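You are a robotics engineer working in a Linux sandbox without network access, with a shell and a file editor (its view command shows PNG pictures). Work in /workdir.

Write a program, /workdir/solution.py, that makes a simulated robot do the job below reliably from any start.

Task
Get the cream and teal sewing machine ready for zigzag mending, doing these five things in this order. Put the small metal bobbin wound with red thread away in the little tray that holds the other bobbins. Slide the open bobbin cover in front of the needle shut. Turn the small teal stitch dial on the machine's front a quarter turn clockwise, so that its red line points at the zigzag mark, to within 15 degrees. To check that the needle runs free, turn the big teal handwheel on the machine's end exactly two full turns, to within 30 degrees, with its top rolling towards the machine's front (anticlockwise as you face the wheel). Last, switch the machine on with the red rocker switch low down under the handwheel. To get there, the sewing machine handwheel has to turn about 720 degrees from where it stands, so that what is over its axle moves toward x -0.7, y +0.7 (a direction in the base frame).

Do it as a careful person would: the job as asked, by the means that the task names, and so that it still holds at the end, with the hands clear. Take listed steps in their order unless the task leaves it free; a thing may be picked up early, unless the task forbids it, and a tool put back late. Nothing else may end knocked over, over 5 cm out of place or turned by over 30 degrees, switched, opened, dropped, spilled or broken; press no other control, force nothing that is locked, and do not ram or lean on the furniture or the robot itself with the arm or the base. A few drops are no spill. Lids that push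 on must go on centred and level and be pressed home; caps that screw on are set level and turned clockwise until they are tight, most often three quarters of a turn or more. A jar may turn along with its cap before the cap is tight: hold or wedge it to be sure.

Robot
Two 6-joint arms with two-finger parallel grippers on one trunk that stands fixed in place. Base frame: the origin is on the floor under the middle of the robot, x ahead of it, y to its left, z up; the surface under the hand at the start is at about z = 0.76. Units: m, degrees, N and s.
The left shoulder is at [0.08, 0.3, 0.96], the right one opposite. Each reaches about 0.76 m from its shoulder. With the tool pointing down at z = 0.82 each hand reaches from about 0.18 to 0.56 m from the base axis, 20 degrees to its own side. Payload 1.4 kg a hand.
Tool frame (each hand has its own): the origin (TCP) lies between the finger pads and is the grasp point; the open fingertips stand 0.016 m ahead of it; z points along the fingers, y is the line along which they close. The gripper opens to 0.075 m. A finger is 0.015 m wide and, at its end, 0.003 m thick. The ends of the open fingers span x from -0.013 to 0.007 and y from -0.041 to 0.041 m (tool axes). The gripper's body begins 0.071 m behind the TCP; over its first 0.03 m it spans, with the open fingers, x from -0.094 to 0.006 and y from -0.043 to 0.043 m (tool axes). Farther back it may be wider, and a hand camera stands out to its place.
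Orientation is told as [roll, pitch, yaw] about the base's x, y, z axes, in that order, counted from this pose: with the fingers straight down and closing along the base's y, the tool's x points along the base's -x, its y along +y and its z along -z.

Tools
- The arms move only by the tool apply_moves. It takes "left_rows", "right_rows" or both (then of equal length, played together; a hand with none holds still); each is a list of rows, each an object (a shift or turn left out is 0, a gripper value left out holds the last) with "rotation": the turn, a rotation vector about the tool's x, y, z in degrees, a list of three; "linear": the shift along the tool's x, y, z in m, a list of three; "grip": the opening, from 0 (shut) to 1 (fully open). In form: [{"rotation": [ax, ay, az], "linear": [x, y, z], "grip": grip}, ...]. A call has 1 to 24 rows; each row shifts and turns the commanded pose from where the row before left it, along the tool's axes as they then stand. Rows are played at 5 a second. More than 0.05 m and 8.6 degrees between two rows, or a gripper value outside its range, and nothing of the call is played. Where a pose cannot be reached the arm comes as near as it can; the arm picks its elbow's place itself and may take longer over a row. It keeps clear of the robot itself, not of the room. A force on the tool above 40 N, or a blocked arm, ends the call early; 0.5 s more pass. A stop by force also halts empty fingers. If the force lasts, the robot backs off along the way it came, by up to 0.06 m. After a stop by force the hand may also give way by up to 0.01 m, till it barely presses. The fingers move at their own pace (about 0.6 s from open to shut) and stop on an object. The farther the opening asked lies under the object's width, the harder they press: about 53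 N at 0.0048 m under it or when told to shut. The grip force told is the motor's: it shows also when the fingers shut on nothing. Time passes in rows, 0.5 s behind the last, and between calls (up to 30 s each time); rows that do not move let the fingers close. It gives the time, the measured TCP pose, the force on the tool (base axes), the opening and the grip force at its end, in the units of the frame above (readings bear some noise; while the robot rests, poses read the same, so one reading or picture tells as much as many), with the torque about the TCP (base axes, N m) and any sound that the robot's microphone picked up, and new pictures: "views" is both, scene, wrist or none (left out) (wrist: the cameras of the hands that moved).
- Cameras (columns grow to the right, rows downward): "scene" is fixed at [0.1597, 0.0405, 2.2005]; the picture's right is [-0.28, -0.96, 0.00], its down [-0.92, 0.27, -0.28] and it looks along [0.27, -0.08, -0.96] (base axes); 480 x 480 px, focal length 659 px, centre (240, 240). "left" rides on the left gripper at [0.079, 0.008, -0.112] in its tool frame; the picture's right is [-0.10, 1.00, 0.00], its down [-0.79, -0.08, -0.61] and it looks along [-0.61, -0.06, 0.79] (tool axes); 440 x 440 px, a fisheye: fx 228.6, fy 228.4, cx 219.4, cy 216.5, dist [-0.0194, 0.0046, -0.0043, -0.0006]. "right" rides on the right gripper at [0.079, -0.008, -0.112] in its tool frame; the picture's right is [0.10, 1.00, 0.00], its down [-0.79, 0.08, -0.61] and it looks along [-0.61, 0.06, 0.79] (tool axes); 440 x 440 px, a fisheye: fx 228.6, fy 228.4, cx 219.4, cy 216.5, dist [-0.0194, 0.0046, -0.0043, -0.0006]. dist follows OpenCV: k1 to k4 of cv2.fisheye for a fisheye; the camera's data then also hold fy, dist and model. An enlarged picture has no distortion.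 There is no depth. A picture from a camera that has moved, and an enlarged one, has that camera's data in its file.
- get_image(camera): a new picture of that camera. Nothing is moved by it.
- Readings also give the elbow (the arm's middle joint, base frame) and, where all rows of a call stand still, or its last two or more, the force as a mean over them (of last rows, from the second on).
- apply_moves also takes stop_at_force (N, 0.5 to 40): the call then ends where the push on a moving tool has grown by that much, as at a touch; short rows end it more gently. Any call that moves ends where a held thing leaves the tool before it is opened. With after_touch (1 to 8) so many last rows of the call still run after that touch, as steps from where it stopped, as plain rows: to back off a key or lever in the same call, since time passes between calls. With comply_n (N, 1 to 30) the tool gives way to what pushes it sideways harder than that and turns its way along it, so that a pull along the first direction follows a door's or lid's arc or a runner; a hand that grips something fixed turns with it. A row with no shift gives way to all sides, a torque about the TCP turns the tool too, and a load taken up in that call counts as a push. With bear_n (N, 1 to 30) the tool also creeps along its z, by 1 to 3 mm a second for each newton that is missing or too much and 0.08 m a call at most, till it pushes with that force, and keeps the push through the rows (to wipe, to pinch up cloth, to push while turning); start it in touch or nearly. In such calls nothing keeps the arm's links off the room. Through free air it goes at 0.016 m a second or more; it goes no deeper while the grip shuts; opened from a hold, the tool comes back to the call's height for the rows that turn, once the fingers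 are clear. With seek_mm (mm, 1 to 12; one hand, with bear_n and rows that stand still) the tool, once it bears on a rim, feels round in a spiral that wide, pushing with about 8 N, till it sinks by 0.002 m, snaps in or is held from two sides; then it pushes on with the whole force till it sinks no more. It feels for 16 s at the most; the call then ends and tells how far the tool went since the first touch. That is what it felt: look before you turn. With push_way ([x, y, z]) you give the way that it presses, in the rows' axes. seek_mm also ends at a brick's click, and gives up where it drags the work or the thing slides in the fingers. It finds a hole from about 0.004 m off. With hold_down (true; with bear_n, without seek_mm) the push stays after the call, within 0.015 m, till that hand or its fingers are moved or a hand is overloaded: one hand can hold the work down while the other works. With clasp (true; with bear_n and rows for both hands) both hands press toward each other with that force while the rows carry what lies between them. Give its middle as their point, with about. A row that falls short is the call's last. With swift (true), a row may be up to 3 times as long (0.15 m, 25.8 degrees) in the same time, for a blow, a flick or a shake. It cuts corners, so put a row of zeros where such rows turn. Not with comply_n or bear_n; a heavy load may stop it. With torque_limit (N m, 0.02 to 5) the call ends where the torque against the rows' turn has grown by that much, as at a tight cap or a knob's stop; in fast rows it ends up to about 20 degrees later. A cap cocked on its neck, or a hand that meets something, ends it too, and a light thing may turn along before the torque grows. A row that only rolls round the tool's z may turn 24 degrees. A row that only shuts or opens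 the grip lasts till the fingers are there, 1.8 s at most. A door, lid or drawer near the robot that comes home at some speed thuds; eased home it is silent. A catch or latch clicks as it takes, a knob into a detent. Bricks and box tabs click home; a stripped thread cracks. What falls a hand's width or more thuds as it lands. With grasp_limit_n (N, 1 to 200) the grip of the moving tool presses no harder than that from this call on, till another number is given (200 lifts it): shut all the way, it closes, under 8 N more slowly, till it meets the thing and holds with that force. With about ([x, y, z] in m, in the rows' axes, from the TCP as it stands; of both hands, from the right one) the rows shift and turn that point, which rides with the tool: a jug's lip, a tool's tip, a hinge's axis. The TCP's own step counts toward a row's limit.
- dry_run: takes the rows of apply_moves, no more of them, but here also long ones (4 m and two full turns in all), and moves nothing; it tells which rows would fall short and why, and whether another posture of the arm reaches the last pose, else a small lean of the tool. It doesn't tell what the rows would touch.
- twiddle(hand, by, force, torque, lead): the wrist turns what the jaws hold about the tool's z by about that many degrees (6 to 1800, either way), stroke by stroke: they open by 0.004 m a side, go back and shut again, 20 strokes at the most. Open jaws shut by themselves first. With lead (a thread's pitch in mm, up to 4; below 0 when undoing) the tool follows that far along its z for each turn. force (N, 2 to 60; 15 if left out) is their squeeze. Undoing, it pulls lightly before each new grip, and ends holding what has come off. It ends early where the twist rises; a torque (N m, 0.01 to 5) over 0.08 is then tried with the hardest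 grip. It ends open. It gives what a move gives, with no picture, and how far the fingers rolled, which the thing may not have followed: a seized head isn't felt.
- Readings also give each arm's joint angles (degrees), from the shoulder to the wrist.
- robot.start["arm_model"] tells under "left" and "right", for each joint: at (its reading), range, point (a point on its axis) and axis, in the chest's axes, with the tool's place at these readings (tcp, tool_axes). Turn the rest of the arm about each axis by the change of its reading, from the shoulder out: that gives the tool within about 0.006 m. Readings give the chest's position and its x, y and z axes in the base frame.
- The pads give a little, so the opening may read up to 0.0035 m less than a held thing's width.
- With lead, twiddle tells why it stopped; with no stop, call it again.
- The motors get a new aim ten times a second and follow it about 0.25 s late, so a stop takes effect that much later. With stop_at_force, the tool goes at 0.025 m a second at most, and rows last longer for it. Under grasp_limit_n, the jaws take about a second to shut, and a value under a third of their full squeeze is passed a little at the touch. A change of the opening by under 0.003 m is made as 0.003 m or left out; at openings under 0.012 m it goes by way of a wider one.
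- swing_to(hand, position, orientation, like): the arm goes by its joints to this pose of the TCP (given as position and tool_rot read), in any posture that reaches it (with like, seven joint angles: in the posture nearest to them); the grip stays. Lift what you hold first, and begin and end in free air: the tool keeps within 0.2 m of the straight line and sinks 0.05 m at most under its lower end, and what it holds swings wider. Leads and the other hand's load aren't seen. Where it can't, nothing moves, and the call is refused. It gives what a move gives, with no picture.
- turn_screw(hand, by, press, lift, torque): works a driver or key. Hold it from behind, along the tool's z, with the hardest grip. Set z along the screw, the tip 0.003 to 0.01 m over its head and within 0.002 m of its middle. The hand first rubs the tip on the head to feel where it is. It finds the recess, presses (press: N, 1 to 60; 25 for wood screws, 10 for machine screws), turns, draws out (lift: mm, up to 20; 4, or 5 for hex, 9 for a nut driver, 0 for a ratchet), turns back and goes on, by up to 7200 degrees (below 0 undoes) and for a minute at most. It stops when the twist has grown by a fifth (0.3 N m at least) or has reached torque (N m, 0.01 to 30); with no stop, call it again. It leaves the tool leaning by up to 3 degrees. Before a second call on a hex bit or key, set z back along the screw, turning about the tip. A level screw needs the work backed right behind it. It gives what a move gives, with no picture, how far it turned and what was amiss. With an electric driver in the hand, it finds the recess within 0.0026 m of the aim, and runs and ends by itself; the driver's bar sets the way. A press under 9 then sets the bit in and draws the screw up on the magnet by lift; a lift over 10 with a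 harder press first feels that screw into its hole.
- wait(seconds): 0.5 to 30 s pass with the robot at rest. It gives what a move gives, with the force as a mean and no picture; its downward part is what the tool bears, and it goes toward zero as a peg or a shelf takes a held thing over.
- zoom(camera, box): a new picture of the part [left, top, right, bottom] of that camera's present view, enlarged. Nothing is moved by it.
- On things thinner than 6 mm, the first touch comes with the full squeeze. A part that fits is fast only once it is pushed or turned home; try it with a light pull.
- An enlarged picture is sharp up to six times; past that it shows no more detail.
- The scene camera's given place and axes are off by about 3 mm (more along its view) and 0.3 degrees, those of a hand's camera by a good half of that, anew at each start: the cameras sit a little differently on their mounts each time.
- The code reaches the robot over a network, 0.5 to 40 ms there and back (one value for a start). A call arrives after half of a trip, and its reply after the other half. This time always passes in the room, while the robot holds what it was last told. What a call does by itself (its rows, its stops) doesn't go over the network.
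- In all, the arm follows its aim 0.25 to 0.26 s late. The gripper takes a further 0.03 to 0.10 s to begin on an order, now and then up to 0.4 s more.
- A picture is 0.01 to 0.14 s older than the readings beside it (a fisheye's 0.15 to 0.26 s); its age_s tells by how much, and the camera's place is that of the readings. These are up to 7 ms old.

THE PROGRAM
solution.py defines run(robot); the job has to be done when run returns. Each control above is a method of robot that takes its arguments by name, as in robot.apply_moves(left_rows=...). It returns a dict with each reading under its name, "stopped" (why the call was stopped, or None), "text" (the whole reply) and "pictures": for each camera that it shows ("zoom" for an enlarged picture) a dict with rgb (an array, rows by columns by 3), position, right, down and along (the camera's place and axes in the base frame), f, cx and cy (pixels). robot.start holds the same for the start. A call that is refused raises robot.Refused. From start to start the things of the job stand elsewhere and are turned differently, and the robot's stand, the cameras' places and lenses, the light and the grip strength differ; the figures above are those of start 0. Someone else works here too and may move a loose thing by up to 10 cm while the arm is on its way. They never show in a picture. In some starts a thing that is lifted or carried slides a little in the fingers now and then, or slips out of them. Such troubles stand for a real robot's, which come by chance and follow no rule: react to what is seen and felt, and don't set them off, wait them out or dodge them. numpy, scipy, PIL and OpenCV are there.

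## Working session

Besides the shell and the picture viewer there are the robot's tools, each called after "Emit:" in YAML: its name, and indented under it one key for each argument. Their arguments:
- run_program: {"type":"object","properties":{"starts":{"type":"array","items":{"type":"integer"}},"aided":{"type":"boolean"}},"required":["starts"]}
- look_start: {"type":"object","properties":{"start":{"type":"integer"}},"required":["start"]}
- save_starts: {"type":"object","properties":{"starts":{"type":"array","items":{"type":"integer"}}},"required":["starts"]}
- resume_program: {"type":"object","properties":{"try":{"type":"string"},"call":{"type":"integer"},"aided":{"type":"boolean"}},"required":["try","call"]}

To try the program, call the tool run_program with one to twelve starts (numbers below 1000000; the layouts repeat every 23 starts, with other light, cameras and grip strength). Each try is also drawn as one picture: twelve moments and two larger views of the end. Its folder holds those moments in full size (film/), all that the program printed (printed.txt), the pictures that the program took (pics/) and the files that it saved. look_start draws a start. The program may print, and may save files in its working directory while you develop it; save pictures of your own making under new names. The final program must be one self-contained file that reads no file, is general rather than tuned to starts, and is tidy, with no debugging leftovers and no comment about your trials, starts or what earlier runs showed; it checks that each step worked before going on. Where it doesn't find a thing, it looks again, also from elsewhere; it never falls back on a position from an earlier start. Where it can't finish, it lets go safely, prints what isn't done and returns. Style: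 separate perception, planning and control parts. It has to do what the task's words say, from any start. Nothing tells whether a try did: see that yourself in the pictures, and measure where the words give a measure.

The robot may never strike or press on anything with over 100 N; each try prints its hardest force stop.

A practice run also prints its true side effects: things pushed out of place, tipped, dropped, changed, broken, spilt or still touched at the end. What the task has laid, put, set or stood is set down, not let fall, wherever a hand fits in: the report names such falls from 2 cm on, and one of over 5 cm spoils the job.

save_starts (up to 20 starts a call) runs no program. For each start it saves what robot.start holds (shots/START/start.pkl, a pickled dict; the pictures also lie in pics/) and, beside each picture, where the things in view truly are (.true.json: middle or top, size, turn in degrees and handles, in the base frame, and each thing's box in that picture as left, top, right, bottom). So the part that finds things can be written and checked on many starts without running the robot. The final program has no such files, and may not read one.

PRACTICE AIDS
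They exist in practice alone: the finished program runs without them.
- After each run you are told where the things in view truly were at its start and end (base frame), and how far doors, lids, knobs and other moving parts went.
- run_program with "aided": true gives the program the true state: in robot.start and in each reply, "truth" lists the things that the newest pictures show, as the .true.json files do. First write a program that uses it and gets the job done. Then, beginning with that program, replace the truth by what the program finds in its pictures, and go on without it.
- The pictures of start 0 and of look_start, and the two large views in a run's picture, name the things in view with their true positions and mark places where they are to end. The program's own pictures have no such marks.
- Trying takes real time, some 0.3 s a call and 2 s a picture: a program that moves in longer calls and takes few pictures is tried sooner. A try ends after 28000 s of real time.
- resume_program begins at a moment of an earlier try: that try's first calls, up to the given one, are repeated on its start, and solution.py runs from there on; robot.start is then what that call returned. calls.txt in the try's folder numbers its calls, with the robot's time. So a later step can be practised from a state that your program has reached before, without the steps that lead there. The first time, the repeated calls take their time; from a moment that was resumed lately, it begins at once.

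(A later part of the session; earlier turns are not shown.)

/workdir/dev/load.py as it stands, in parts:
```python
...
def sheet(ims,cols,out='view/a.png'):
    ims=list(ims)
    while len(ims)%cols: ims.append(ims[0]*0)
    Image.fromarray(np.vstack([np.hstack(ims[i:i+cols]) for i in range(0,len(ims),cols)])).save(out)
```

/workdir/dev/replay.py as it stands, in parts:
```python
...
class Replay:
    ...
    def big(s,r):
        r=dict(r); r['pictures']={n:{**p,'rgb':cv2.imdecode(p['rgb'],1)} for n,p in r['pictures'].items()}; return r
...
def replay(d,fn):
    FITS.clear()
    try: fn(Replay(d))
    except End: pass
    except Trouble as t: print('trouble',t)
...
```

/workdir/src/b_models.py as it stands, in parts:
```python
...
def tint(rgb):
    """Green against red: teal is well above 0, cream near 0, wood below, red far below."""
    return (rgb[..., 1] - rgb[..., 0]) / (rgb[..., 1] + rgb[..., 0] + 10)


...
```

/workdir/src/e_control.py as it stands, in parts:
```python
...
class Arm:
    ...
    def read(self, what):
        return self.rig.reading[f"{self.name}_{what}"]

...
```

```bash
cd /workdir && cat src/d_planning.py src/e_control.py
```

```text
# --------------------------------------------------------------------------------------
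# Planning
# --------------------------------------------------------------------------------------

JOINT_LOW = vec(-148, -88, 16, -88, 2, -118)
JOINT_HIGH = vec(173, 118, 175, 88, 178, 118)
LEVEL_TOOL = np.array([Z * -1, Y, X]).T
TIP = vec(0, 0, 0.016)
FULL_GAP = 0.075
CAMERA, SIGHT_LINE = vec(0.079, 0, -0.112), unit((-0.31, 0, 0.95))

OBSTACLES = {
    **MACHINE_BOXES,
    "desk": ((-0.47, -0.9, 0.0), (0.3, 1.0, DESK)),
    "small things": ((-0.47, -0.05, DESK), (-0.09, 0.7, DESK + 0.017)),
    "wall": ((0.17, -1.0, 0.0), (0.6, 1.2, 2.0)),
    "spools": ((-0.29, -0.3, DESK), (-0.21, -0.05, 0.814)),
    "pin cushion": ((-0.21, -0.3, DESK), (-0.02, -0.16, 0.803)),
    "clothes": ((-0.025, -0.4, DESK), (0.2, -0.088, 0.847)),
    "far end": ((-0.14, 0.44, DESK), (0.2, 0.7, 0.87)),
}


def aimed(azimuth, dip, roll=0.0):
    """Tool axes with the fingers pointing to an azimuth and dipped below the level."""
    return rot(Z * azimuth) @ rot(Y * dip) @ LEVEL_TOOL @ rot(Z * roll)


def tip_at(point, R):
    """The tool pose that puts the middle of the fingertips at a point."""
    return Pose(point - R @ TIP, R)


def line(start, end, step=0.01, turn=3.0):
    """Poses on the straight way from one pose to another, without the first."""
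    twist = start.twist_to(end)
    count = max(1, math.ceil(max(norm(twist[:3]) / step, norm(twist[3:]) / turn)))
    return [start.nudged(twist * k / count) for k in range(1, count + 1)]


def joint_line(start, end, step=4.0):
    count = max(1, math.ceil(np.abs(end - start).max() / step))
    return [start + (end - start) * k / count for k in range(1, count + 1)]


def joint_margin(q):
    """Degrees left to the nearest end of a joint's range."""
    return float(min((q - JOINT_LOW).min(), (JOINT_HIGH - q).min()))


class Chain:
    """The kinematics of one arm in the base frame; `sign` is 1 on the right, -1 on the left."""
    SHOULDER, UPPER, FORE, LINK = 0.02, 0.264, vec(0.245, 0, 0.06), 0.074
    HAND = vec(0.044, 0, 0.1663)

    def __init__(self, sign):
        self.sign, self.root = sign, vec(0.06, -0.3 * sign, 0.96)

    def links(self, q):
        """The elbow's and both wrist joints' places, and the tool's pose."""
        R = rot(Z * self.sign * q[0])
        place, places = self.root + R @ X * self.SHOULDER, []
        for turn, link in zip(q[1:4] - (90, 0, 0), (X * self.UPPER, self.FORE, X * self.LINK)):
            R = R @ rot(Y * turn)
            place = place + R @ link
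            places.append(place)
        R = R @ rot(Z * self.sign * (90 - q[4])) @ rot(X * self.sign * q[5]) @ LEVEL_TOOL
        return places, Pose(place + R @ self.HAND, R)

    def pose(self, q):
        return self.links(q)[1]

    def joints(self, pose):
        """The joint angles, elbow up, that give a pose; beyond the reach, a straight elbow."""
        wrist = pose(-self.HAND) - self.root
        heading = math.degrees(math.atan2(wrist[1], wrist[0]))
        R = rot(Z * -heading) @ pose.R @ LEVEL_TOOL.T
        pitch, yaw = math.atan2(-R[2, 0], R[0, 0]), math.asin(np.clip(R[1, 0], -1, 1))
        roll = math.atan2(-R[1, 2], R[1, 1])
        out = math.hypot(*wrist[:2]) - self.SHOULDER - self.LINK * math.cos(pitch)
        up = wrist[2] + self.LINK * math.sin(pitch)
        fore = norm(self.FORE)
        cosine = (out ** 2 + up ** 2 - self.UPPER ** 2 - fore ** 2) / (2 * self.UPPER * fore)
        cosine = np.clip(cosine, -1, 1)
        bend = math.acos(cosine)
        rise = math.atan2(up, out) + math.atan2(fore * math.sin(bend), self.UPPER + fore * cosine)
        elbow = bend + math.atan2(self.FORE[2], self.FORE[0])
        rise, elbow, pitch, yaw, roll = np.degrees([rise, elbow, pitch, yaw, roll])
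        return vec(self.sign * heading, 90 - rise, elbow, wrap(pitch + rise - elbow),
                   90 - self.sign * yaw, self.sign * roll)

    def jacobian(self, q):
        """The tool's twist for a degree of each joint."""
        here = self.pose(q)
        return np.array([here.twist_to(self.pose(q + 0.01 * e)) for e in np.eye(6)]).T / 0.01


def hand_balls(gap, tips):
    """Balls (x, y, z, radius) that cover the hand, with or without its fingertips."""
    half = gap / 2
    balls = [(0.088, 0, -0.125, 0.022), (0.045, 0, -0.14, 0.015), (-0.044, 0, -0.125, 0.037)]
    for side in (-1, 1):
        balls += [(x, side * 0.038, z, 0.005) for x in (-0.09, -0.044, 0.002)
                  for z in (-0.07, -0.1)]
        balls += [(x, side * (half + 0.008), z, 0.008) for x, z in
                  ((-0.084, -0.056), (-0.06, -0.04), (-0.04, -0.025), (0, -0.03), (0, -0.055))]
        if tips:
            balls += [(x, side * (half + 0.001), z, 0.002) for x, z in
                      ((-0.005, 0.014), (0.005, 0.014), (-0.021, 0.0), (0.005, -0.008))]
    return np.array(balls)


class Room:
    """Where the machine stands in the base frame, and the boxes to keep clear of."""

    def __init__(self, station):
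        self.station, self.boxes = station, dict(OBSTACLES)

    def clearance(self, chain, q, gap=FULL_GAP, tips=True, but=None):
        boxes = np.array([box for name, box in self.boxes.items() if name != but])
        (elbow, outer, wrist), tool = chain.links(q)
        balls = hand_balls(gap, tips)
        arm = [elbow + (outer - elbow) * share for share in (0, 0.25, 0.5, 0.75, 1)] + [wrist]
        centres = self.station.inverse(np.vstack([tool(balls[:, :3]), arm]))
        distances = box_distance(centres[:, None], boxes[:, 0], boxes[:, 1]).min(axis=1)
        return float(np.min(distances - np.r_[balls[:, 3], [0.04] * len(arm)]))

    def strain(self, chain, poses, space, **hand):
        """What it costs to work near the joints' ends or nearer than `space` to anything."""
        postures = [chain.joints(self.station @ pose) for pose in poses]
        margin = min(map(joint_margin, postures))
        if margin < 4:
            return np.inf
        least = min(self.clearance(chain, q, **hand) for q in postures)
        if least < 0.2 * space:
            return np.inf
        elbow = min(q[2] for q in postures) - JOINT_LOW[2]
        return 60 * (max(0, 1 - margin / 15) ** 2 + max(0, 1 - elbow / 30) ** 2
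                     + 2 * max(0, 1 - least / space) ** 2)

    def path(self, chain, start, goal, gap, margin=0.035):
        """Postures from one to another, by a detour if the direct way comes near anything."""
        def detours(q):
            tool, front = chain.pose(q), self.station.R @ -X
            shifts = (0.06 * Z, -0.06 * tool.R @ Z, 0.12 * Z - 0.06 * tool.R @ Z,
                      0.08 * Z + 0.12 * front, 0.2 * Z + 0.1 * front)
            options = [chain.joints(tool.shifted(shift)) for shift in shifts]
            return [[]] + [[option] for option in options if joint_margin(option) > 2]

        def length(stops):
            return np.abs(np.diff(stops, axis=0)).max(axis=1).sum()

        needed = min(margin, *(self.clearance(chain, q, gap) - 0.003 for q in (start, goal)))
        routes = [[start, *first, *last, goal] for first in detours(start) for last in detours(goal)]
        best = (-np.inf, None)
        for stops in sorted(routes, key=length):
            path = sum((joint_line(a, b) for a, b in zip(stops, stops[1:])), [])
            least = min(self.clearance(chain, q, gap) for q in path)
            if least >= needed:
                return path
            best = max(best, (least, path), key=lambda option: option[0])
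        return best[1] if best[0] > 0.4 * needed else None


def ranked(options, cost):
    """The options of finite cost, the cheapest first."""
    costs = [cost(option) for option in options]
    return [options[k] for k in np.argsort(costs) if np.isfinite(costs[k])]


def distinct(poses, apart, most=4):
    """The first poses that are turned well apart from each other."""
    kept = []
    for pose in poses:
        if len(kept) < most and all(norm(other.twist_to(pose)[3:]) > apart for other in kept):
            kept.append(pose)
    return kept


def angle_between(a, b):
    return math.degrees(math.acos(np.clip(unit(a) @ unit(b), -1, 1)))


def viewpoints(room, chain, joints, focus, facing, distance=0.2):
    """Hand poses from which the camera sees a point from about one side, the best first."""
    def cost(pose):
        slant = angle_between(-facing, pose.R @ SIGHT_LINE)
        way = np.abs(chain.joints(room.station @ pose) - joints).max()
        return np.inf if slant > 55 else slant + 0.1 * way + room.strain(chain, [pose], 0.05)

    turns = itertools.product(range(-60, 91, 15), range(-15, 91, 15), range(-90, 91, 45))
    views = [Pose(focus - R @ (CAMERA + distance * SIGHT_LINE), R)
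             for R in itertools.starmap(aimed, turns)]
    return distinct(ranked(views, cost), 28)


def pushing_poses(room, chain, point, way, travel, but=None):
    """Hand poses that set the shut fingertips on a point to push it, the best first."""
    def cost(pose):
        slant = angle_between(way, pose.R @ Z)
        if slant > 66:
            return np.inf
        stages = [pose.shifted(way * along) for along in (-0.02, 0, travel + 0.004)]
        return slant + room.strain(chain, stages, 0.025, gap=0, tips=False, but=but)

    heading = round(math.degrees(math.atan2(way[1], way[0])))
    turns = itertools.product(range(heading - 65, heading + 66, 5), range(0, 51, 5),
                              range(-105, 106, 15))
    poses = [Pose(point - R @ leading_corner(R, way), R) for R in itertools.starmap(aimed, turns)]
    return distinct(ranked(poses, cost), 15)


def leading_corner(R, way):
    """The point of the fingertips' edge that is foremost along a way, in tool axes."""
    return TIP + X * 0.006 * np.clip(5 * way @ R @ X, -1, 1)


def pinch_at(foot, R):
    """The tool pose that has a small thing between the pads, the fingertips just off its floor."""
    lowest = min((R @ (TIP + X * x))[2] for x in (-0.006, 0.006))
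    return Pose(vec(*(foot - R @ Z * 0.01)[:2], foot[2] + 0.002 - lowest), R)


def pinching_axes(room, chain, foot, goal, tray, gap):
    """Tool axes for carrying the bobbin upright from its foot to a goal, the best first."""
    tips = [TIP + (x, side * (gap / 2 + 0.004), 0) for x in (-0.01, 0.008) for side in (-1, 1)]

    def cost(pose):
        stages = [pinch_at(place + Z * up, pose.R) for place in (foot, goal) for up in (0, 0.06)]
        beyond = np.abs(tray.inverse(stages[0](tips)))[:, :2] - TRAY_HALF
        cramped = max(0, 1 - beyond.max(axis=1).min() / 0.008)
        return (0.5 * angle_between(pose.R @ Z, -Z) + 40 * cramped
                + room.strain(chain, stages, 0.025, gap=gap, tips=False, but="small things"))

    turns = itertools.product(range(-120, 151, 10), range(40, 91, 5))
    poses = ranked([Pose(R=R) for R in itertools.starmap(aimed, turns)], cost)
    return [pose.R for pose in distinct(poses, 15)]


@dataclass(eq=False)
class KnobGrip:
    """A pinch across a knob, tilted off its axis, and the angles between which it can turn."""
    knob: Knob
    tilt: float
    first: float = 0.0
    last: float = 0.0

    def pose(self, angle, back=0.0):
        inward, pad = self.knob.inward, vec(-0.002, 0, 0.004)
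        R = np.array([-Z, np.cross(Z, inward), inward]).T @ rot(Y * -self.tilt)
        ahead = max(inward @ R @ (TIP + X * x - pad) for x in (-0.006, 0.006))
        centre = self.knob.face + inward * (self.knob.height - 0.005 - ahead)
        return self.turned(Pose(centre - R @ (pad + Z * back), R), angle)

    def turned(self, pose, angle):
        return pose.turned_about(self.knob.face, self.knob.axis * angle)


def knob_grips(room, chain, knob, wanted=100):
    """Ways to pinch a knob with their costs; long strokes, small tilts and ease cost least."""
    options, angles = [], np.arange(-200, 201, 5)
    for tilt in range(-30, 71, 10):
        costs = [room.strain(chain, [KnobGrip(knob, tilt).pose(angle)], 0.02, tips=False,
                             but=knob.name) for angle in angles]
        for first, last in itertools.combinations(range(len(angles)), 2):
            span, worst = angles[last] - angles[first], max(costs[first:last + 1])
            if 20 <= span <= wanted and worst < 60:
                options.append((0.3 * abs(tilt) + 0.4 * worst - span,
                                KnobGrip(knob, tilt, angles[first], angles[last])))
    best = {}
    for cost, grip in sorted(options, key=lambda option: option[0]):
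        best.setdefault(grip.tilt, (cost, grip))
    return list(best.values())

# --------------------------------------------------------------------------------------
# Control
# --------------------------------------------------------------------------------------

FINGERS_DOWN = np.diag([-1.0, 1.0, -1.0])
JOINT_LAG = vec(0.15, 0.6, 0.45, 0.4, 0.18, 0.28)
JOINT_STIFFNESS = vec(80, 80, 80, 15, 15, 15)
LINK_GIVE = 0.0003
MOST_PUSH = 28.0
LOST = (0.01,) * 3 + (3.5,) * 3


class Trouble(Exception):
    """A step can't go on as planned."""


class Rig:
    """The robot, its latest readings, and where the machine stands in its base frame."""

    def __init__(self, robot):
        self.robot, self.reading, self.room = robot, robot.start, Room(Pose())
        self.clicks = 0
        self.arms = [Arm(self, "left", -1), Arm(self, "right", 1)]

    def call(self, control, **arguments):
        try:
            return getattr(self.robot, control)(**arguments)
        except self.robot.Refused as refusal:
            raise Trouble(f"the robot refused {control}: {refusal}") from refusal

    def move(self, control, **arguments):
        self.reading = self.call(control, **arguments)
        self.clicks += "click" in str(self.reading.get("heard"))
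        return self.reading["stopped"]

    def arms_by(self, point):
        """The arms, the one nearer to a point first."""
        return sorted(self.arms, key=lambda arm: norm(arm.chain.root - self.room.station(point)))

    def make_way_for(self, arm):
        for other in self.arms:
            if other is not arm:
                other.park()

    def picture(self, camera, carrier=None, box=None):
        if box is None:
            return Picture(self.call("get_image", camera=camera)["pictures"][camera], carrier)
        return Picture(self.call("zoom", camera=camera, box=box)["pictures"]["zoom"], carrier, 1.5)


class Arm:
    """One arm. Poses are true ones in the machine frame: the readings plus `error`."""

    def __init__(self, rig, name, sign):
        self.rig, self.name, self.chain = rig, name, Chain(sign)
        self.aim = self.joints
        self.rest = self.chain.joints(Pose((0.3, -0.38 * sign, 1.04), aimed(0, 60)))
        self.error, self.sighted, self.view = np.zeros(6), None, []
        self.lens = Picture(rig.reading["pictures"][name], self.reported)
        self.mount_error = mount_error(self.lens, self.gap)

    def read(self, what):
        return self.rig.reading[f"{self.name}_{what}"]

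    @property
    def reported(self):
        turn = Rotation.from_euler("xyz", self.read("tool_rot"), degrees=True).as_matrix()
        return Pose(self.read("position"), turn @ FINGERS_DOWN)

    @property
    def joints(self):
        return np.delete(np.array(self.read("joint angles"), float), 2)

    @property
    def gap(self):
        return self.read("finger_gap")

    @property
    def pose(self):
        return (self.rig.room.station.inverse @ self.reported).nudged(self.error)

    @property
    def tip(self):
        return self.pose(TIP)

    def posture(self, pose):
        """The joint readings at which the hand has this pose."""
        wanted = self.rig.room.station @ pose.nudged(-self.error)
        q = np.clip(self.chain.joints(wanted), JOINT_LOW + 1, JOINT_HIGH - 1)
        if norm(self.chain.pose(q).p - wanted.p) > 0.015:
            raise Trouble(f"the {self.name} arm doesn't reach that far")
        return q

    def play(self, aims, grip=None, rest=1, **options):
        """Commands joint angles, a row each; tells whether the robot stopped it early."""
        rows, poses = [], [self.chain.pose(q) for q in [self.aim, *aims]]
        for start, end in zip(poses, poses[1:]):
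            steps = [start] + line(start, end, 0.045, 8.0)
            for step in (a.inverse @ b for a, b in zip(steps, steps[1:])):
                rows.append({"linear": step.p.tolist(), "rotation": rotvec(step.R).tolist()})
        rows += [{"linear": [0, 0, 0]} for _ in range(rest)]
        if grip is not None:
            rows[0]["grip"] = float(np.clip(grip / FULL_GAP, 0, 1))
        for k in range(0, len(rows), 24):
            if self.rig.move("apply_moves", **{f"{self.name}_rows": rows[k:k + 24]}, **options):
                self.aim = self.joints
                return True
        self.aim = ([self.aim] + list(aims))[-1]
        return False

    def follow(self, path, offset=0.0, **options):
        """Runs through postures, each joint's command leading by what its friction takes."""
        aims, last = [], self.joints
        lead = np.clip(self.aim - offset - last, -JOINT_LAG, JOINT_LAG)
        for q in path:
            lead = np.clip(lead + 5 * (q - last), -JOINT_LAG, JOINT_LAG)
            aims.append(q + lead + offset)
            last = q
        return self.play(aims, **options)

    def trace(self, poses, **options):
        if self.follow([self.posture(pose) for pose in poses], **options):
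            raise Trouble(f"the {self.name} hand met something")

    def settle(self, pose, tolerance=0.0012, tries=4):
        """Takes up what the joints still lack of a pose."""
        target = self.posture(pose)
        for _ in range(tries):
            if norm(self.tip - pose(TIP)) < tolerance:
                break
            lack, lead = target - self.joints, self.aim - self.joints
            way = np.sign(lack)
            aim = target + way * np.clip(way * lead, 0.7 * JOINT_LAG, 3 * JOINT_LAG + 1)
            if self.play([np.where(np.abs(lack) > 0.07, aim, self.aim)]):
                raise Trouble(f"the {self.name} hand met something")

    def glide(self, pose, step=0.01, tolerance=0.0012, **options):
        """Moves the hand along a straight line through free air."""
        self.trace(line(self.pose, pose, step), **options)
        self.settle(pose, tolerance)

    def travel(self, pose, **options):
        """Moves the hand to a pose, round whatever is in the way."""
        path = self.rig.room.path(self.chain, self.joints, self.posture(pose), self.gap)
        if path is None:
            raise Trouble(f"no free way for the {self.name} arm")
        if self.follow(path, **options):
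            raise Trouble(f"the {self.name} arm met something")
        slack = 2 * JOINT_LAG + 0.5
        self.aim = np.clip(self.aim, self.joints - slack, self.joints + slack)

    def withdraw(self, distance):
        self.trace(line(self.pose, self.pose @ Pose(-Z * distance)))

    def park(self):
        if np.abs(self.joints - self.rest).max() > 10:
            rest = self.rig.room.station.inverse @ self.chain.pose(self.rest)
            self.travel(rest.nudged(self.error))

    def grip(self, gap, **options):
        self.play([], grip=gap, **options)

    def look(self, focus, half=75):
        """Takes the hand camera's whole view, and an enlarged one round a point."""
        boxes = None, self.lens.box_round(self.pose, focus, half)
        self.view = [self.rig.picture(self.name, self.reported, box) for box in boxes]
        for picture in self.view:
            picture.mount = self.mount_error @ picture.mount
            picture.hide_hand(self.gap)
        return self.view

    @property
    def carrier(self):
        """The hand as believed, the less surely the farther it went since it last sighted."""
        way = np.inf if self.sighted is None else np.abs(self.joints - self.sighted).max()
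        return Thing([], self.pose, tuple(np.multiply(LOST, min(1.0, 0.2 + way / 80))))

    def learn(self, fit):
        """Takes the hand's true pose from a fit."""
        self.error = (self.rig.room.station.inverse @ self.reported).twist_to(fit.pose(fit.carrier))
        self.sighted = self.joints

    def sight(self, focus, names=(), things=(), half=75):
        """Looks at the machine and corrects the hand's pose; None if the parts aren't found."""
        fit = Fit(self.look(focus, half), self.carrier, [make_machine(), *things])
        doubt = min(1.0, max(body.slack[0] for body in fit.bodies) / LOST[0])
        fit.search(round(30 * doubt) + 4)
        if not fit.sees(*names):
            return None
        self.learn(fit)
        return fit

    def inspect(self, focus, facing, measure, what):
        """Looks from one place after another until a measurement comes of it."""
        for pose in viewpoints(self.rig.room, self.chain, self.joints, focus, facing):
            self.travel(pose)
            result = measure()
            if result is not None:
                return result
        raise Trouble(f"can't make out {what}")

    def find_bearings(self):
        """Makes the first sighting from where much of the machine is in view."""
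        if self.sighted is None:
            focus = vec(-0.06, np.clip(self.pose.p[1], 0.06, 0.3), 0.9)
            self.inspect(focus, unit((-1, 0, 0.5)), lambda: self.sight(focus, ["head", "dial"]),
                         "the machine")

    def line_up(self, pose, focus, names, things=()):
        """Settles at a pose by sight, looking again after any larger correction."""
        for _ in range(3):
            fit = self.sight(focus, names, things)
            if fit is None:
                raise Trouble(f"lost sight of the {names[0]}")
            miss = norm(self.tip - pose(TIP))
            self.glide(pose)
            if miss < 0.008:
                return fit
        raise Trouble(f"can't line up with the {names[0]}")

    def press(self, pose, force, pace):
        """Aims the joints past a pose by what it takes for the fingertips to exert a force."""
        q = self.posture(pose.shifted(LINK_GIVE * force))
        force = self.rig.room.station.R @ force
        jacobian = self.chain.jacobian(q)
        torques = (np.degrees(jacobian[:3].T @ force)
                   + jacobian[3:].T @ np.cross(self.chain.pose(q).R @ TIP, force))
        lead = np.clip(5 * (q - self.joints), -JOINT_LAG, JOINT_LAG)
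        aim = q + lead + np.degrees(torques / JOINT_STIFFNESS)
        return self.play(joint_line(self.aim, aim, pace), rest=2)

    def push(self, pose, way, travel, surplus):
        """Pushes along a way, harder while it sticks, up to a click or `surplus` N at its end."""
        force, limit, clicks = 0.0, MOST_PUSH, self.rig.clicks
        gone = way @ (self.tip - pose(TIP))
        for _ in range(60):
            before, step = gone, 0.004 if gone < travel - 0.008 else 0.002
            stopped = self.press(pose.shifted(way * (gone + step)), way * force, 0.3)
            gone = way @ (self.tip - pose(TIP)) - LINK_GIVE * force
            print('  N', round(force,1), ((self.tip - pose(TIP)) * 1e3).round(1))
            if gone > travel - 0.004:
                limit = min(limit, force + surplus)
            if stopped or self.rig.clicks > clicks or force >= limit or gone > travel + 0.015:
                break
            stuck = np.clip(1 - (gone - before) / step, -1, 1)
            force = float(np.clip(force + stuck * (1.2 + 0.15 * force), 0, limit))
        self.press(pose.shifted(way * (gone - 0.008)), way * 0.0, 1.0)
```

```bash
cd /workdir && cat src/f_job.py; cat dev/mk.sh dev/x_rec.py dev/x5.py
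```

```text
# --------------------------------------------------------------------------------------
# The job
# --------------------------------------------------------------------------------------

class Step:
    """A part of the job. `do` may be called again after trouble, and ends with its own check."""
    title = ""

    def __init__(self, rig):
        self.rig, self.arm = rig, None

    def use(self, arm):
        self.rig.make_way_for(arm)
        self.arm = arm

    def choose(self, point, plan, attempt):
        """One of the options that `plan` gives the nearest arm that has any, by turns."""
        for arm in self.rig.arms_by(point):
            options = plan(self.rig.room, arm.chain)
            if options:
                self.use(arm)
                return options[attempt % len(options)]
        raise Trouble("it is out of reach")

    def poke(self, pose, way, travel, surplus, name, things=()):
        """Brings the shut fingertips to a part by sight, and pushes it."""
        arm, point, clicks = self.arm, pose(TIP), self.rig.clicks
        arm.travel(pose @ Pose(-0.07 * Z), grip=FULL_GAP)
        arm.line_up(pose @ Pose(-0.035 * Z), point, [name], things)
        arm.grip(0)
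        arm.glide(pose.shifted(-0.014 * way))
        f = arm.sight(point, [name], things)
        print(' near', f and f.state.round(1), ((arm.tip - pose(TIP)) * 1e3).round(1))
        arm.glide(pose.shifted(-0.006 * way))
        if self.rig.clicks == clicks:
            arm.push(pose, way, travel, surplus)
        arm.withdraw(0.05)
        arm.grip(FULL_GAP)

    def let_go(self):
        if self.arm:
            self.arm.grip(FULL_GAP)
            self.arm.withdraw(0.05)


class StowBobbin(Step):
    title = "put the red bobbin in the tray"
    SEARCH = [(-0.22, 0.28), (-0.2, 0.12), (-0.22, 0.45), (-0.34, 0.28), (-0.34, 0.1), (-0.2, -0.05)]
    GAP, HOVER, CARRY = 0.04, 0.05, 0.02

    def __init__(self, rig):
        super().__init__(rig)
        self.tray = self.foot = self.taken_at = None

    def find_bobbin(self, near, within):
        """The bobbin's foot in the arm's latest view, or None."""
        arm = self.arm
        foot = locate_bobbin(arm.view, arm.pose, near, within)
        if foot is None and self.foot is not None:
            foot = locate_toppled_bobbin(arm.view[0], arm.pose, self.foot, 0.15)
        print(' bobbin', foot if foot is None else (foot * 1e3).round(1), (arm.error[:3] * 1e3).round(1), arm.error[3:].round(1))
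        return foot

    def search(self):
        """Looks over the desk, from place to place, until it has seen the tray and the bobbin."""
        tray = foot = None
        places = [vec(x, y, DESK) for x, y in self.SEARCH]
        for focus in places if self.foot is None else [self.foot] + places:
            self.use(self.rig.arms_by(focus)[0])
            arm = self.arm
            arm.find_bearings()
            for pose in viewpoints(self.rig.room, arm.chain, arm.joints, focus,
                                   unit((-0.5, 0, 1)), 0.22)[:2]:
                arm.travel(pose, grip=FULL_GAP)
                arm.sight(focus, half=100)
                tray = tray or locate_tray(arm.view, arm.pose)
                foot = self.find_bobbin(focus, 0.3) if foot is None else foot
                if tray and foot is not None:
                    self.tray, self.foot = tray, foot
                    return
        raise Trouble("can't find the bobbin" if tray else "can't find the tray")

    def stowed(self):
        return np.all(np.abs(self.tray.inverse(self.foot)[:2]) < TRAY_INNER_HALF - 0.004)

    def sight_tray(self, focus, half=75):
        tray = make_tray(self.tray, 0.004)
        fit = self.arm.sight(focus, ["tray"], [tray], half)
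        if fit:
            self.tray = fit.pose(tray)
        return fit

    def measure_spot(self):
        if not self.sight_tray(self.tray(Z * TRAY_FLOOR), 100):
            return None
        spot, room = free_spot(self.arm.view[-1], self.arm.pose, self.tray)
        print(' spot', (spot * 1e3).round(1), round(room * 1e3, 1), (self.tray.p * 1e3).round(1))
        return spot + Z * TRAY_FLOOR if room > BOBBIN_RADIUS + 0.003 else None

    def close_in(self, R, height, tolerance):
        """Brings the fingers by sight to a height over the bobbin."""
        arm = self.arm
        arm.glide(pinch_at(self.foot + Z * height, R))
        for _ in range(3):
            arm.sight(self.foot, things=[make_tray(self.tray, 0.004)], half=60)
            foot = self.find_bobbin(self.foot * (1, 1, 0) + Z * DESK, 0.03)
            if foot is None or norm(foot - self.foot) > 0.03:
                raise Trouble("the bobbin is no longer where it was")
            self.foot, pose = foot, pinch_at(foot + Z * height, R)
            miss = norm(arm.tip - pose(TIP))
            arm.glide(pose)
            if miss < tolerance:
                return
        raise Trouble("can't line up with the bobbin")

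    def pick(self, R):
        arm = self.arm
        arm.travel(pinch_at(self.foot + Z * self.HOVER, R), grip=self.GAP)
        self.close_in(R, self.HOVER, 0.015)
        self.close_in(R, 0.012, 0.004)
        arm.glide(pinch_at(self.foot, R), 0.005)
        arm.grip(0, grasp_limit_n=25)
        self.taken_at = arm.pose
        print(' gap', arm.gap, ((arm.tip - pinch_at(self.foot, R)(TIP)) * 1e3).round(1))
        self.check_hold()

    def check_hold(self):
        if not 0.007 < self.arm.gap < 2 * BOBBIN_RADIUS + 0.004:
            raise Trouble("the bobbin isn't between the fingers")

    def place(self, spot):
        """Carries the bobbin just over the tray's rim, and sets it on the floor."""
        arm = self.arm

        def holding_at(foot):
            return self.taken_at.shifted(foot - self.foot)

        arm.glide(holding_at(self.foot + Z * self.CARRY), 0.005, 0.003)
        for _ in range(3):
            above = holding_at(self.tray(spot * (1, 1, 0)) + Z * (DESK + self.CARRY))
            arm.glide(above)
            self.check_hold()
            if not self.sight_tray(self.tray(spot)):
                raise Trouble("the tray is no longer where it was")
            miss = (arm.tip - holding_at(self.tray(spot))(TIP))
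            print(' over', (miss * 1e3).round(1), arm.gap)
            if norm(miss[:2]) < 0.004:
                break
        goal = self.tray(spot)
        arm.glide(holding_at(goal + Z * 0.012), 0.005)
        arm.glide(holding_at(goal + Z * 0.002), 0.003)
        arm.trace(line(arm.pose, holding_at(goal - Z * 0.001), 0.002))
        print(' down', ((arm.tip - holding_at(goal)(TIP)) * 1e3).round(1), arm.gap)
        self.foot = goal
        self.release()

    def release(self):
        arm, self.taken_at = self.arm, None
        arm.grip(max(arm.gap + 0.007, 2 * BOBBIN_RADIUS + 0.005), rest=3)
        arm.trace(line(arm.pose, arm.pose.shifted(Z * self.HOVER), 0.006))

    def do(self, attempt):
        self.search()
        if self.stowed():
            return
        spot = self.arm.inspect(self.tray(Z * TRAY_FLOOR), Z, self.measure_spot,
                                "a free place in the tray")
        R = self.choose(self.foot, lambda room, chain: pinching_axes(
            room, chain, self.foot, self.tray(spot), self.tray, self.GAP), attempt // 2)
        self.arm.find_bearings()
        self.pick(R)
        self.place(spot)
        self.search()
        if not self.stowed():
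            raise Trouble("the bobbin isn't in the tray")

    def let_go(self):
        arm = self.arm
        if self.taken_at and arm.gap > 0.007:
            arm.glide(self.taken_at.shifted(Z * self.CARRY), tolerance=0.003)
            arm.glide(self.taken_at, 0.004, 0.002)
        if arm:
            self.release()


class ShutCover(Step):
    title = "slide the bobbin cover shut"

    def measure(self):
        cover = make_cover(COVER_TRAVEL / 2, COVER_TRAVEL / 2)
        fit = self.arm.sight(TAB_SHUT - X * COVER_TRAVEL / 3, ["tab"], [cover], 85)
        print(' cover', fit and round(-fit.pose(cover).p[0] * 1e3, 1), fit and fit.support("plate"))
        return -fit.pose(cover).p[0] if fit and fit.sees("plate") else None

    def opening(self):
        return self.arm.inspect(TAB_SHUT, unit((-1, 0, 1.2)), self.measure, "the cover")

    def do(self, attempt):
        self.use(self.rig.arms_by(TAB_SHUT)[0])
        opening = max(self.opening(), 0.0)
        point = TAB_SHUT - X * opening
        pose = self.choose(point, lambda room, chain: pushing_poses(
            room, chain, point, X, opening, "cover"), attempt // 2)
        self.poke(pose, X, opening, 5 + 10 * attempt, "tab", [make_cover(opening, 0.001)])
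        if self.opening() > 0.002:
            raise Trouble("the cover isn't quite shut")


class TurnKnob(Step):
    """Turns a knob in strokes, and keeps count of its angle by the mark on its face."""
    BATCH, SLACK, STAND_OFF = 255.0, 4.0, 0.055

    def __init__(self, rig, title, knob, goal, tolerance, from_top):
        super().__init__(rig)
        self.title, self.knob, self.goal, self.tolerance = title, knob, goal, tolerance
        self.grip, self.mark = None, 0.0 if from_top else None
        self.turned = self.uncounted = 0.0

    def read_mark(self):
        arm, knob = self.arm, self.knob
        if angle_between(knob.face - arm.pose(CAMERA), knob.inward) > 68:
            return None
        fit = arm.sight(knob.face, [knob.name])
        return fit and mark_angle(fit.pictures[-1], arm.pose, knob)

    def count(self):
        mark = self.read_mark() if self.uncounted else None
        if mark is None:
            mark = self.arm.inspect(self.knob.face, -self.knob.inward, self.read_mark,
                                    f"the mark on the {self.knob.name}")
        if self.mark is not None:
            self.turned += self.uncounted / 2 + wrap(mark - self.mark - self.uncounted / 2)
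        print('count',round(self.turned,1),round(self.uncounted,1),self.rig.reading['clock'])
        self.mark, self.uncounted = mark, 0.0

    def take_hold(self):
        self.arm.grip(0, grasp_limit_n=25)
        if abs(self.arm.gap - self.knob.width) > 0.005:
            raise Trouble(f"the fingers missed the {self.knob.name}")

    def feel_stroke(self, size):
        """Turns in short steps, each from where the knob holds the hand; gives the postures."""
        arm, first = self.arm, self.arm.pose
        track, steps = [arm.joints], math.ceil(abs(size) / 16)
        for k in range(1, steps + 1):
            step = size * k / steps - first.twist_to(arm.pose)[3:] @ self.knob.axis
            arm.trace([self.grip.turned(arm.pose, step * share) for share in (1 / 3, 2 / 3, 1)])
            track += joint_line(track[-1], arm.joints, 5.0)
        return track

    def turn(self, by):
        arm, grip, knob = self.arm, self.grip, self.knob
        strokes = math.ceil(abs(by) / (grip.last - grip.first - self.SLACK))
        size = by / strokes + math.copysign(self.SLACK, by)
        start = (grip.first + grip.last - size) / 2
        arm.travel(grip.pose(start, self.STAND_OFF), grip=FULL_GAP)
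        arm.line_up(grip.pose(start, self.STAND_OFF), knob.face, [knob.name])
        arm.glide(grip.pose(start), tolerance=0.002)
        track = None
        for _ in range(strokes):
            if track:
                arm.follow(track[::-1])
            self.take_hold()
            self.uncounted += size
            if track:
                arm.follow(track)
            else:
                track = self.feel_stroke(size)
            arm.grip(FULL_GAP)
        arm.withdraw(self.STAND_OFF)

    def do(self, attempt):
        options = [(cost, arm, grip) for arm in self.rig.arms
                   for cost, grip in knob_grips(self.rig.room, arm.chain, self.knob)]
        if not options:
            raise Trouble(f"the {self.knob.name} is out of reach")
        options.sort(key=lambda option: option[0])
        _, arm, self.grip = options[attempt // 2 % len(options)]
        print(arm.name,self.grip.tilt,self.grip.first,self.grip.last)
        self.use(arm)
        self.count()
        for _ in range(7):
            lack = self.goal - self.turned
            if abs(lack) < self.tolerance:
                return
            self.turn(lack / math.ceil(abs(lack) / self.BATCH))
            self.count()
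        raise Trouble(f"the {self.knob.name} doesn't follow the hand")


class SwitchOn(Step):
    title = "switch the machine on"

    def measure(self):
        arm = self.arm
        fit = arm.sight(np.mean(DISPLAY, axis=0), ["dial"], half=50)
        return fit and display_lit(fit.pictures[-1], arm.pose)

    def is_on(self):
        return self.arm.inspect(np.mean(DISPLAY, axis=0), -X, self.measure, "the display")

    def do(self, attempt):
        pose = self.choose(SWITCH_TOP, lambda room, chain: pushing_poses(
            room, chain, SWITCH_TOP, Y, 0), attempt // 2)
        if attempt and self.is_on():
            return
        self.poke(pose, Y, 0.002, MOST_PUSH, "switch")
        if not self.is_on():
            raise Trouble("the display stays dark")


def find_machine(rig):
    """The machine's pose, from the first view that shows it well enough."""
    def views():
        yield Picture(rig.robot.start["pictures"]["scene"])
        for arm in rig.arms:
            lookout = Pose(arm.chain.root + (0.2, -0.08 * arm.chain.sign, 0.35), aimed(0, 65))
            arm.follow(joint_line(arm.joints, arm.chain.joints(lookout)))
        for camera in ("scene", "left", "right"):
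            yield rig.picture(camera)

    for arm in rig.arms:
        arm.trace(line(arm.pose, arm.pose.shifted(0.08 * Z), 0.025))
    for picture in views():
        station = locate_machine([picture], guess_machine(picture))
        if station:
            return station
    raise Trouble("can't find the sewing machine")


def carry_out(step, attempts=6):
    """Tries a step until its check passes; gives the last trouble if it never does."""
    for attempt in range(attempts):
        try:
            step.do(attempt)
            print('done', step.title, step.rig.reading['clock'])
            return None
        except Trouble as trouble:
            print(f"Trying to {step.title}: {trouble}.")
            last = trouble
        with contextlib.suppress(Trouble):
            step.let_go()
    return last


def run(robot):
    rig = Rig(robot)
    steps = [StowBobbin(rig), ShutCover(rig),
             TurnKnob(rig, "set the dial to zigzag", DIAL, 90, 5, from_top=True),
             TurnKnob(rig, "turn the handwheel twice round", WHEEL, 720, 10, from_top=False),
             SwitchOn(rig)]
    try:
        rig.room = Room(find_machine(rig))
        while steps and not carry_out(steps[0]):
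            steps.pop(0)
        for arm in rig.arms:
            arm.park()
    except Trouble as trouble:
        print(f"Stopped: {trouble}.")
    print("Not done: " + "; ".join(step.title for step in steps) + "." if steps else "All done.")
#!/bin/bash
# mk.sh experiment.py -> solution.py
cd /workdir; cat src/[a-z]_*.py "$@" > solution.py; python -c "import ast;ast.parse(open('solution.py').read())"

import pickle
np.set_printoptions(precision=4, suppress=True, linewidth=160)
class Recorder:
    def __init__(s,robot): s._r=robot; s.start=robot.start; s.Refused=robot.Refused; s.log=[]
    def __getattr__(s,name):
        def f(**k):
            r=getattr(s._r,name)(**k); s.log.append((name,k,r))
            if r.get('stopped'): print('STOP',len(s.log),r['stopped'])
            if name=='apply_moves' and r.get('heard'): print('HEARD',len(s.log),r['heard'])
            return r
        return f
    def save(s):
        def small(r):
            r=dict(r); r['pictures']={n:{**p,'rgb':cv2.imencode('.png',np.asarray(p['rgb'],np.uint8))[1]} for n,p in r.get('pictures',{}).items()}; return r
        pickle.dump([('start',{},small(s.start))]+[(n,k,small(r)) for n,k,r in s.log],open('rec.pkl','wb'))
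main=run
def run(robot):
    import traceback
    rec=Recorder(robot)
    try: main(rec)
    except Exception: print(traceback.format_exc()[-900:])
    finally: rec.save()

def now(robot,name,cam='scene'):
    r=robot.get_image(camera=cam)
    return [t.get('now') for t in r.get('truth',[]) if name in t['name']]
def run(robot):
    rig=Rig(robot); rig.room=Room(find_machine(rig))
    c=ShutCover(rig); P=Arm.press; n=[0]
    def press(self,pose,*a):
        r=P(self,pose,*a); n[0]+=1
        if n[0]%4==0 and self.name=='left':
            e,sg=self.error,self.sighted; cv=make_cover(-(pose(TIP)-TAB_SHUT)[0],.004); t0=self.tip; f=self.sight(pose(TIP),[],[cv])
            print('    seen',f and ((self.tip-TAB_SHUT)*1e3).round(1),'read',((t0-TAB_SHUT)*1e3).round(1),f and round(f.pose(cv).p[0]*1e3,1)); self.error,self.sighted=e,sg
        return r
    Arm.press=press; carry_out(c,1); Arm.press=P
    w=TurnKnob(rig,'w',WHEEL,250,100,False)
    for name in('grip','follow'):
        def wrap_(F,name):
            def f(self,*a,**k):
                r=F(self,*a,**k)
                if w.uncounted and (name=='grip' or len(a[0])>8): print('  ',name,now(robot,'handwheel'),self.gap,self.read('wrist_force'),(self.tip*1e3).round(1))
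                return r
            return f
        setattr(Arm,name,wrap_(getattr(Arm,name),name))
    carry_out(w,1)
    carry_out(SwitchOn(rig),1)
```

```bash
cd /workdir && ls runs | tail -8; ls runs/015_start1 runs/015_start3; cat dev/r2.py dev/replay.py dev/load.py; cat runs/015_start1/printed.txt | tail -50
```

```text
011_start9
012_start21
013_start1
013_start2
013_start4
014_start1
015_start1
015_start3
runs/015_start1:
calls.txt
film
film.png
pics
printed.txt
rec.pkl
solution.py

runs/015_start3:
calls.txt
film
film.png
pics
printed.txt
rec.pkl
solution.py
"r2.py run_dir fit_idx... : replays the job with the present sources"
exec(open('/workdir/dev/replay.py').read())
import io,contextlib
R=Replay(sys.argv[1]); _i=Fit.__init__
def init2(self,*a,**k): _i(self,*a,**k); self.call=R.k
Fit.__init__=init2
with contextlib.redirect_stdout(io.StringIO()):
    try: run(R)
    except End: pass
last={}
for k,f in enumerate(FITS):
    if any(f.carrier.slack[3:]) : last[f.call]=f
print('replayed',R.k,'of',len(R.log))
if len(sys.argv)<3:
    for c,f in last.items(): print(c,summary(f))
ims=[]
for k in sys.argv[2:]: ims+=[draw(last[int(k)],j,440) for j in range(len(last[int(k)].pictures))]
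if ims: sheet(ims,4)
"replay.py run_dir [src files...]: replays a recorded run; FITS holds all finished fits"
exec(open('/workdir/dev/load.py').read())
class End(BaseException): pass
class Replay:
    class Refused(Exception): pass
    def __init__(s,d):
        s.log=pickle.load(open(d+'/rec.pkl','rb')); s.k=0; s.start=s.big(s.log[0][2])
    def big(s,r):
        r=dict(r); r['pictures']={n:{**p,'rgb':cv2.imdecode(p['rgb'],1)} for n,p in r['pictures'].items()}; return r
    def __getattr__(s,name):
        def f(**k):
            s.k+=1
            if s.k>=len(s.log) or s.log[s.k][0]!=name: print('replay ends at',s.k,name); raise End
            return s.big(s.log[s.k][2])
        return f
FITS=[]
_init=Fit.__init__
def init(self,*a,**k): _init(self,*a,**k); FITS.append(self)
Fit.__init__=init
def replay(d,fn):
    FITS.clear()
    try: fn(Replay(d))
    except End: pass
    except Trouble as t: print('trouble',t)
def summary(f):
    names=sorted({m.part.name for m in f.matches})
    return ' '.join(f'{n}:{f.support(n)[0]}/{f.support(n)[1]:.2f}' for n in names)+' state '+str(f.state.round(1))
import glob,pickle,json,sys,time
for f in sorted(glob.glob('/workdir/src/[a-z]_*.py')): exec(compile(open(f).read(),f,'exec'))
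from PIL import Image
np.set_printoptions(precision=4,suppress=True,linewidth=160)
def true_station(T):
    w=[t for t in T if 'handwheel' in t['name']][0]
    ym=unit(-np.array(w['axis']));xm=np.cross(ym,[0,0,1])
    return Pose(np.array(w['pivot'])*[1,1,0],np.array([xm,ym,[0,0,1]]).T)
def draw(fit,k,size=480):
    pic=fit.pictures[k]; z=size/pic.size; im=cv2.resize(pic.rgb*(.75+.25*pic.free[...,None]),(size,size),interpolation=cv2.INTER_CUBIC).clip(0,255).astype(np.uint8)
    for m in fit._outlines(pic):
        for u in m.pixels*z: cv2.circle(im,(int(u[0]*8-4),int(u[1]*8-4)),8,(255,0,255),-1,cv2.LINE_AA,3)
    return im
def sheet(ims,cols,out='view/a.png'):
    ims=list(ims)
    while len(ims)%cols: ims.append(ims[0]*0)
    Image.fromarray(np.vstack([np.hstack(ims[i:i+cols]) for i in range(0,len(ims),cols)])).save(out)
  N 1.5 [-1.3 -2.2 -5.2]
    seen None read [-39.1  -5.1  -3.1] None
  N 2.6 [ 3.1 -0.  -0.2]
  N 2.6 [ 6.5 -0.8 -3.1]
  N 2.8 [11.2 -0.1 -0.7]
  N 2.5 [15.2 -0.5 -1.4]
    seen None read [-22.8  -5.6  -3.9] None
  N 2.5 [19.4 -0.5 -1.1]
  N 2.4 [22.6 -1.5 -2.8]
  N 2.7 [25.7 -0.1 -2.1]
  N 3.1 [30.3 -0.9 -0. ]
    seen None read [-8.7 -5.8 -5.1] None
  N 2.9 [33.5 -0.7 -2.3]
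  N 3.2 [38.7 -0.1  0.4]
  N 2.7 [39.2 -1.9 -2.1]
  N 3.8 [39.9 -0.5 -3.5]
    seen None read [-2.3 -6.2 -6.3] None
  N 5.3 [39.9 -1.1 -3.4]
  N 7.3 [40.6 -1.  -4.2]
  N 7.7 [40.6 -1.6 -4.1]
 cover -1.7 (88, np.float64(0.9166666666666666))
done slide the bobbin cover shut 74.4
right 10 -115 -15
count 0.0 0.0 85.4
   grip [86.1] 0.0749 [0.1, -0.2, -1.3] [   2.1   -8.4 1002. ]
   follow [56.1] 0.0749 [-1.2, -0.6, -1.5] [  -1.5   -7.3 1000.2]
   grip [56.2] 0.0714 [-1.9, -0.3, -0.1] [  -0.9   -7.  1001.6]
   follow [142.1] 0.0714 [-7.6, 1.6, 0.7] [   1.4   -7.3 1000.1]
   grip [142.1] 0.0749 [-0.7, 0.0, -0.1] [   1.5   -7.6 1000.3]
   follow [106.6] 0.0749 [6.6, 1.1, -3.1] [  -1.8   -6.3 1000.7]
   grip [106.0] 0.0717 [-1.2, -0.2, -0.5] [  -0.8   -6.8 1001.8]
   follow [192.2] 0.0717 [-9.4, 0.9, 1.4] [   1.7   -6.6 1000.1]
   grip [192.2] 0.0749 [0.2, -0.3, -0.4] [   1.6   -6.7 1000.4]
count 185.0 262.0 132.8
done w 132.8
 near [-0.   0.3 -0.1  0.1 -0.2  0.1] [  0.6 -13.1   0.1]
  N 0.0 [ 0.1 -2.8  0.2]
  N 0.0 [ 0.8 -0.9  1.3]
  N 0.1 [ 0.3 -0.1  0.5]
  N 0.8 [0.6 0.4 0.2]
  N 2.0 [ 0.8  1.  -0.2]
  N 3.3 [0.6 1.5 0.1]
  N 4.9 [0.6 2.5 0.2]
  N 6.3 [ 0.4  3.1 -0.2]
  N 8.3 [ 0.8  4.  -0.5]
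  N 10.3 [ 0.4  4.9 -0.3]
HEARD 128 click
  N 12.7 [0.9 7.1 0.8]
display [ 64.8008  70.6783  93.9441 116.1432] 1.0
done switch the machine on 184.0
```

```bash
cd /workdir && cat > dev/t_shadow.py <<'EOF'
exec(open('/workdir/dev/replay.py').read())
ims=[]
for d in sys.argv[1:]:
    R=Replay(d)
    zs=[(k,e) for k,e in enumerate(R.log) if e[0]=='zoom' and e[1]['camera']=='right']
    print(d,[k for k,e in zs])
    for k,e in zs[:4]:
        rgb=R.big(e[2])['pictures']['zoom']['rgb'].astype(np.float32)
        t=np.clip((tint(cv2.GaussianBlur(rgb,(0,0),1))+0.15)/0.4,0,1)
        a=cv2.resize(rgb,(360,360)).astype(np.uint8); b=cv2.resize(cv2.applyColorMap((t*255).astype(np.uint8),cv2.COLORMAP_JET)[...,::-1],(360,360))
        ims+=[a,b]
sheet(ims,4)
EOF
python dev/t_shadow.py runs/015_start1 runs/015_start3
```

```text
runs/015_start1 [63, 67, 99, 103, 106, 113, 135]
runs/015_start3 [67, 71, 104, 107, 111, 122, 142]
```

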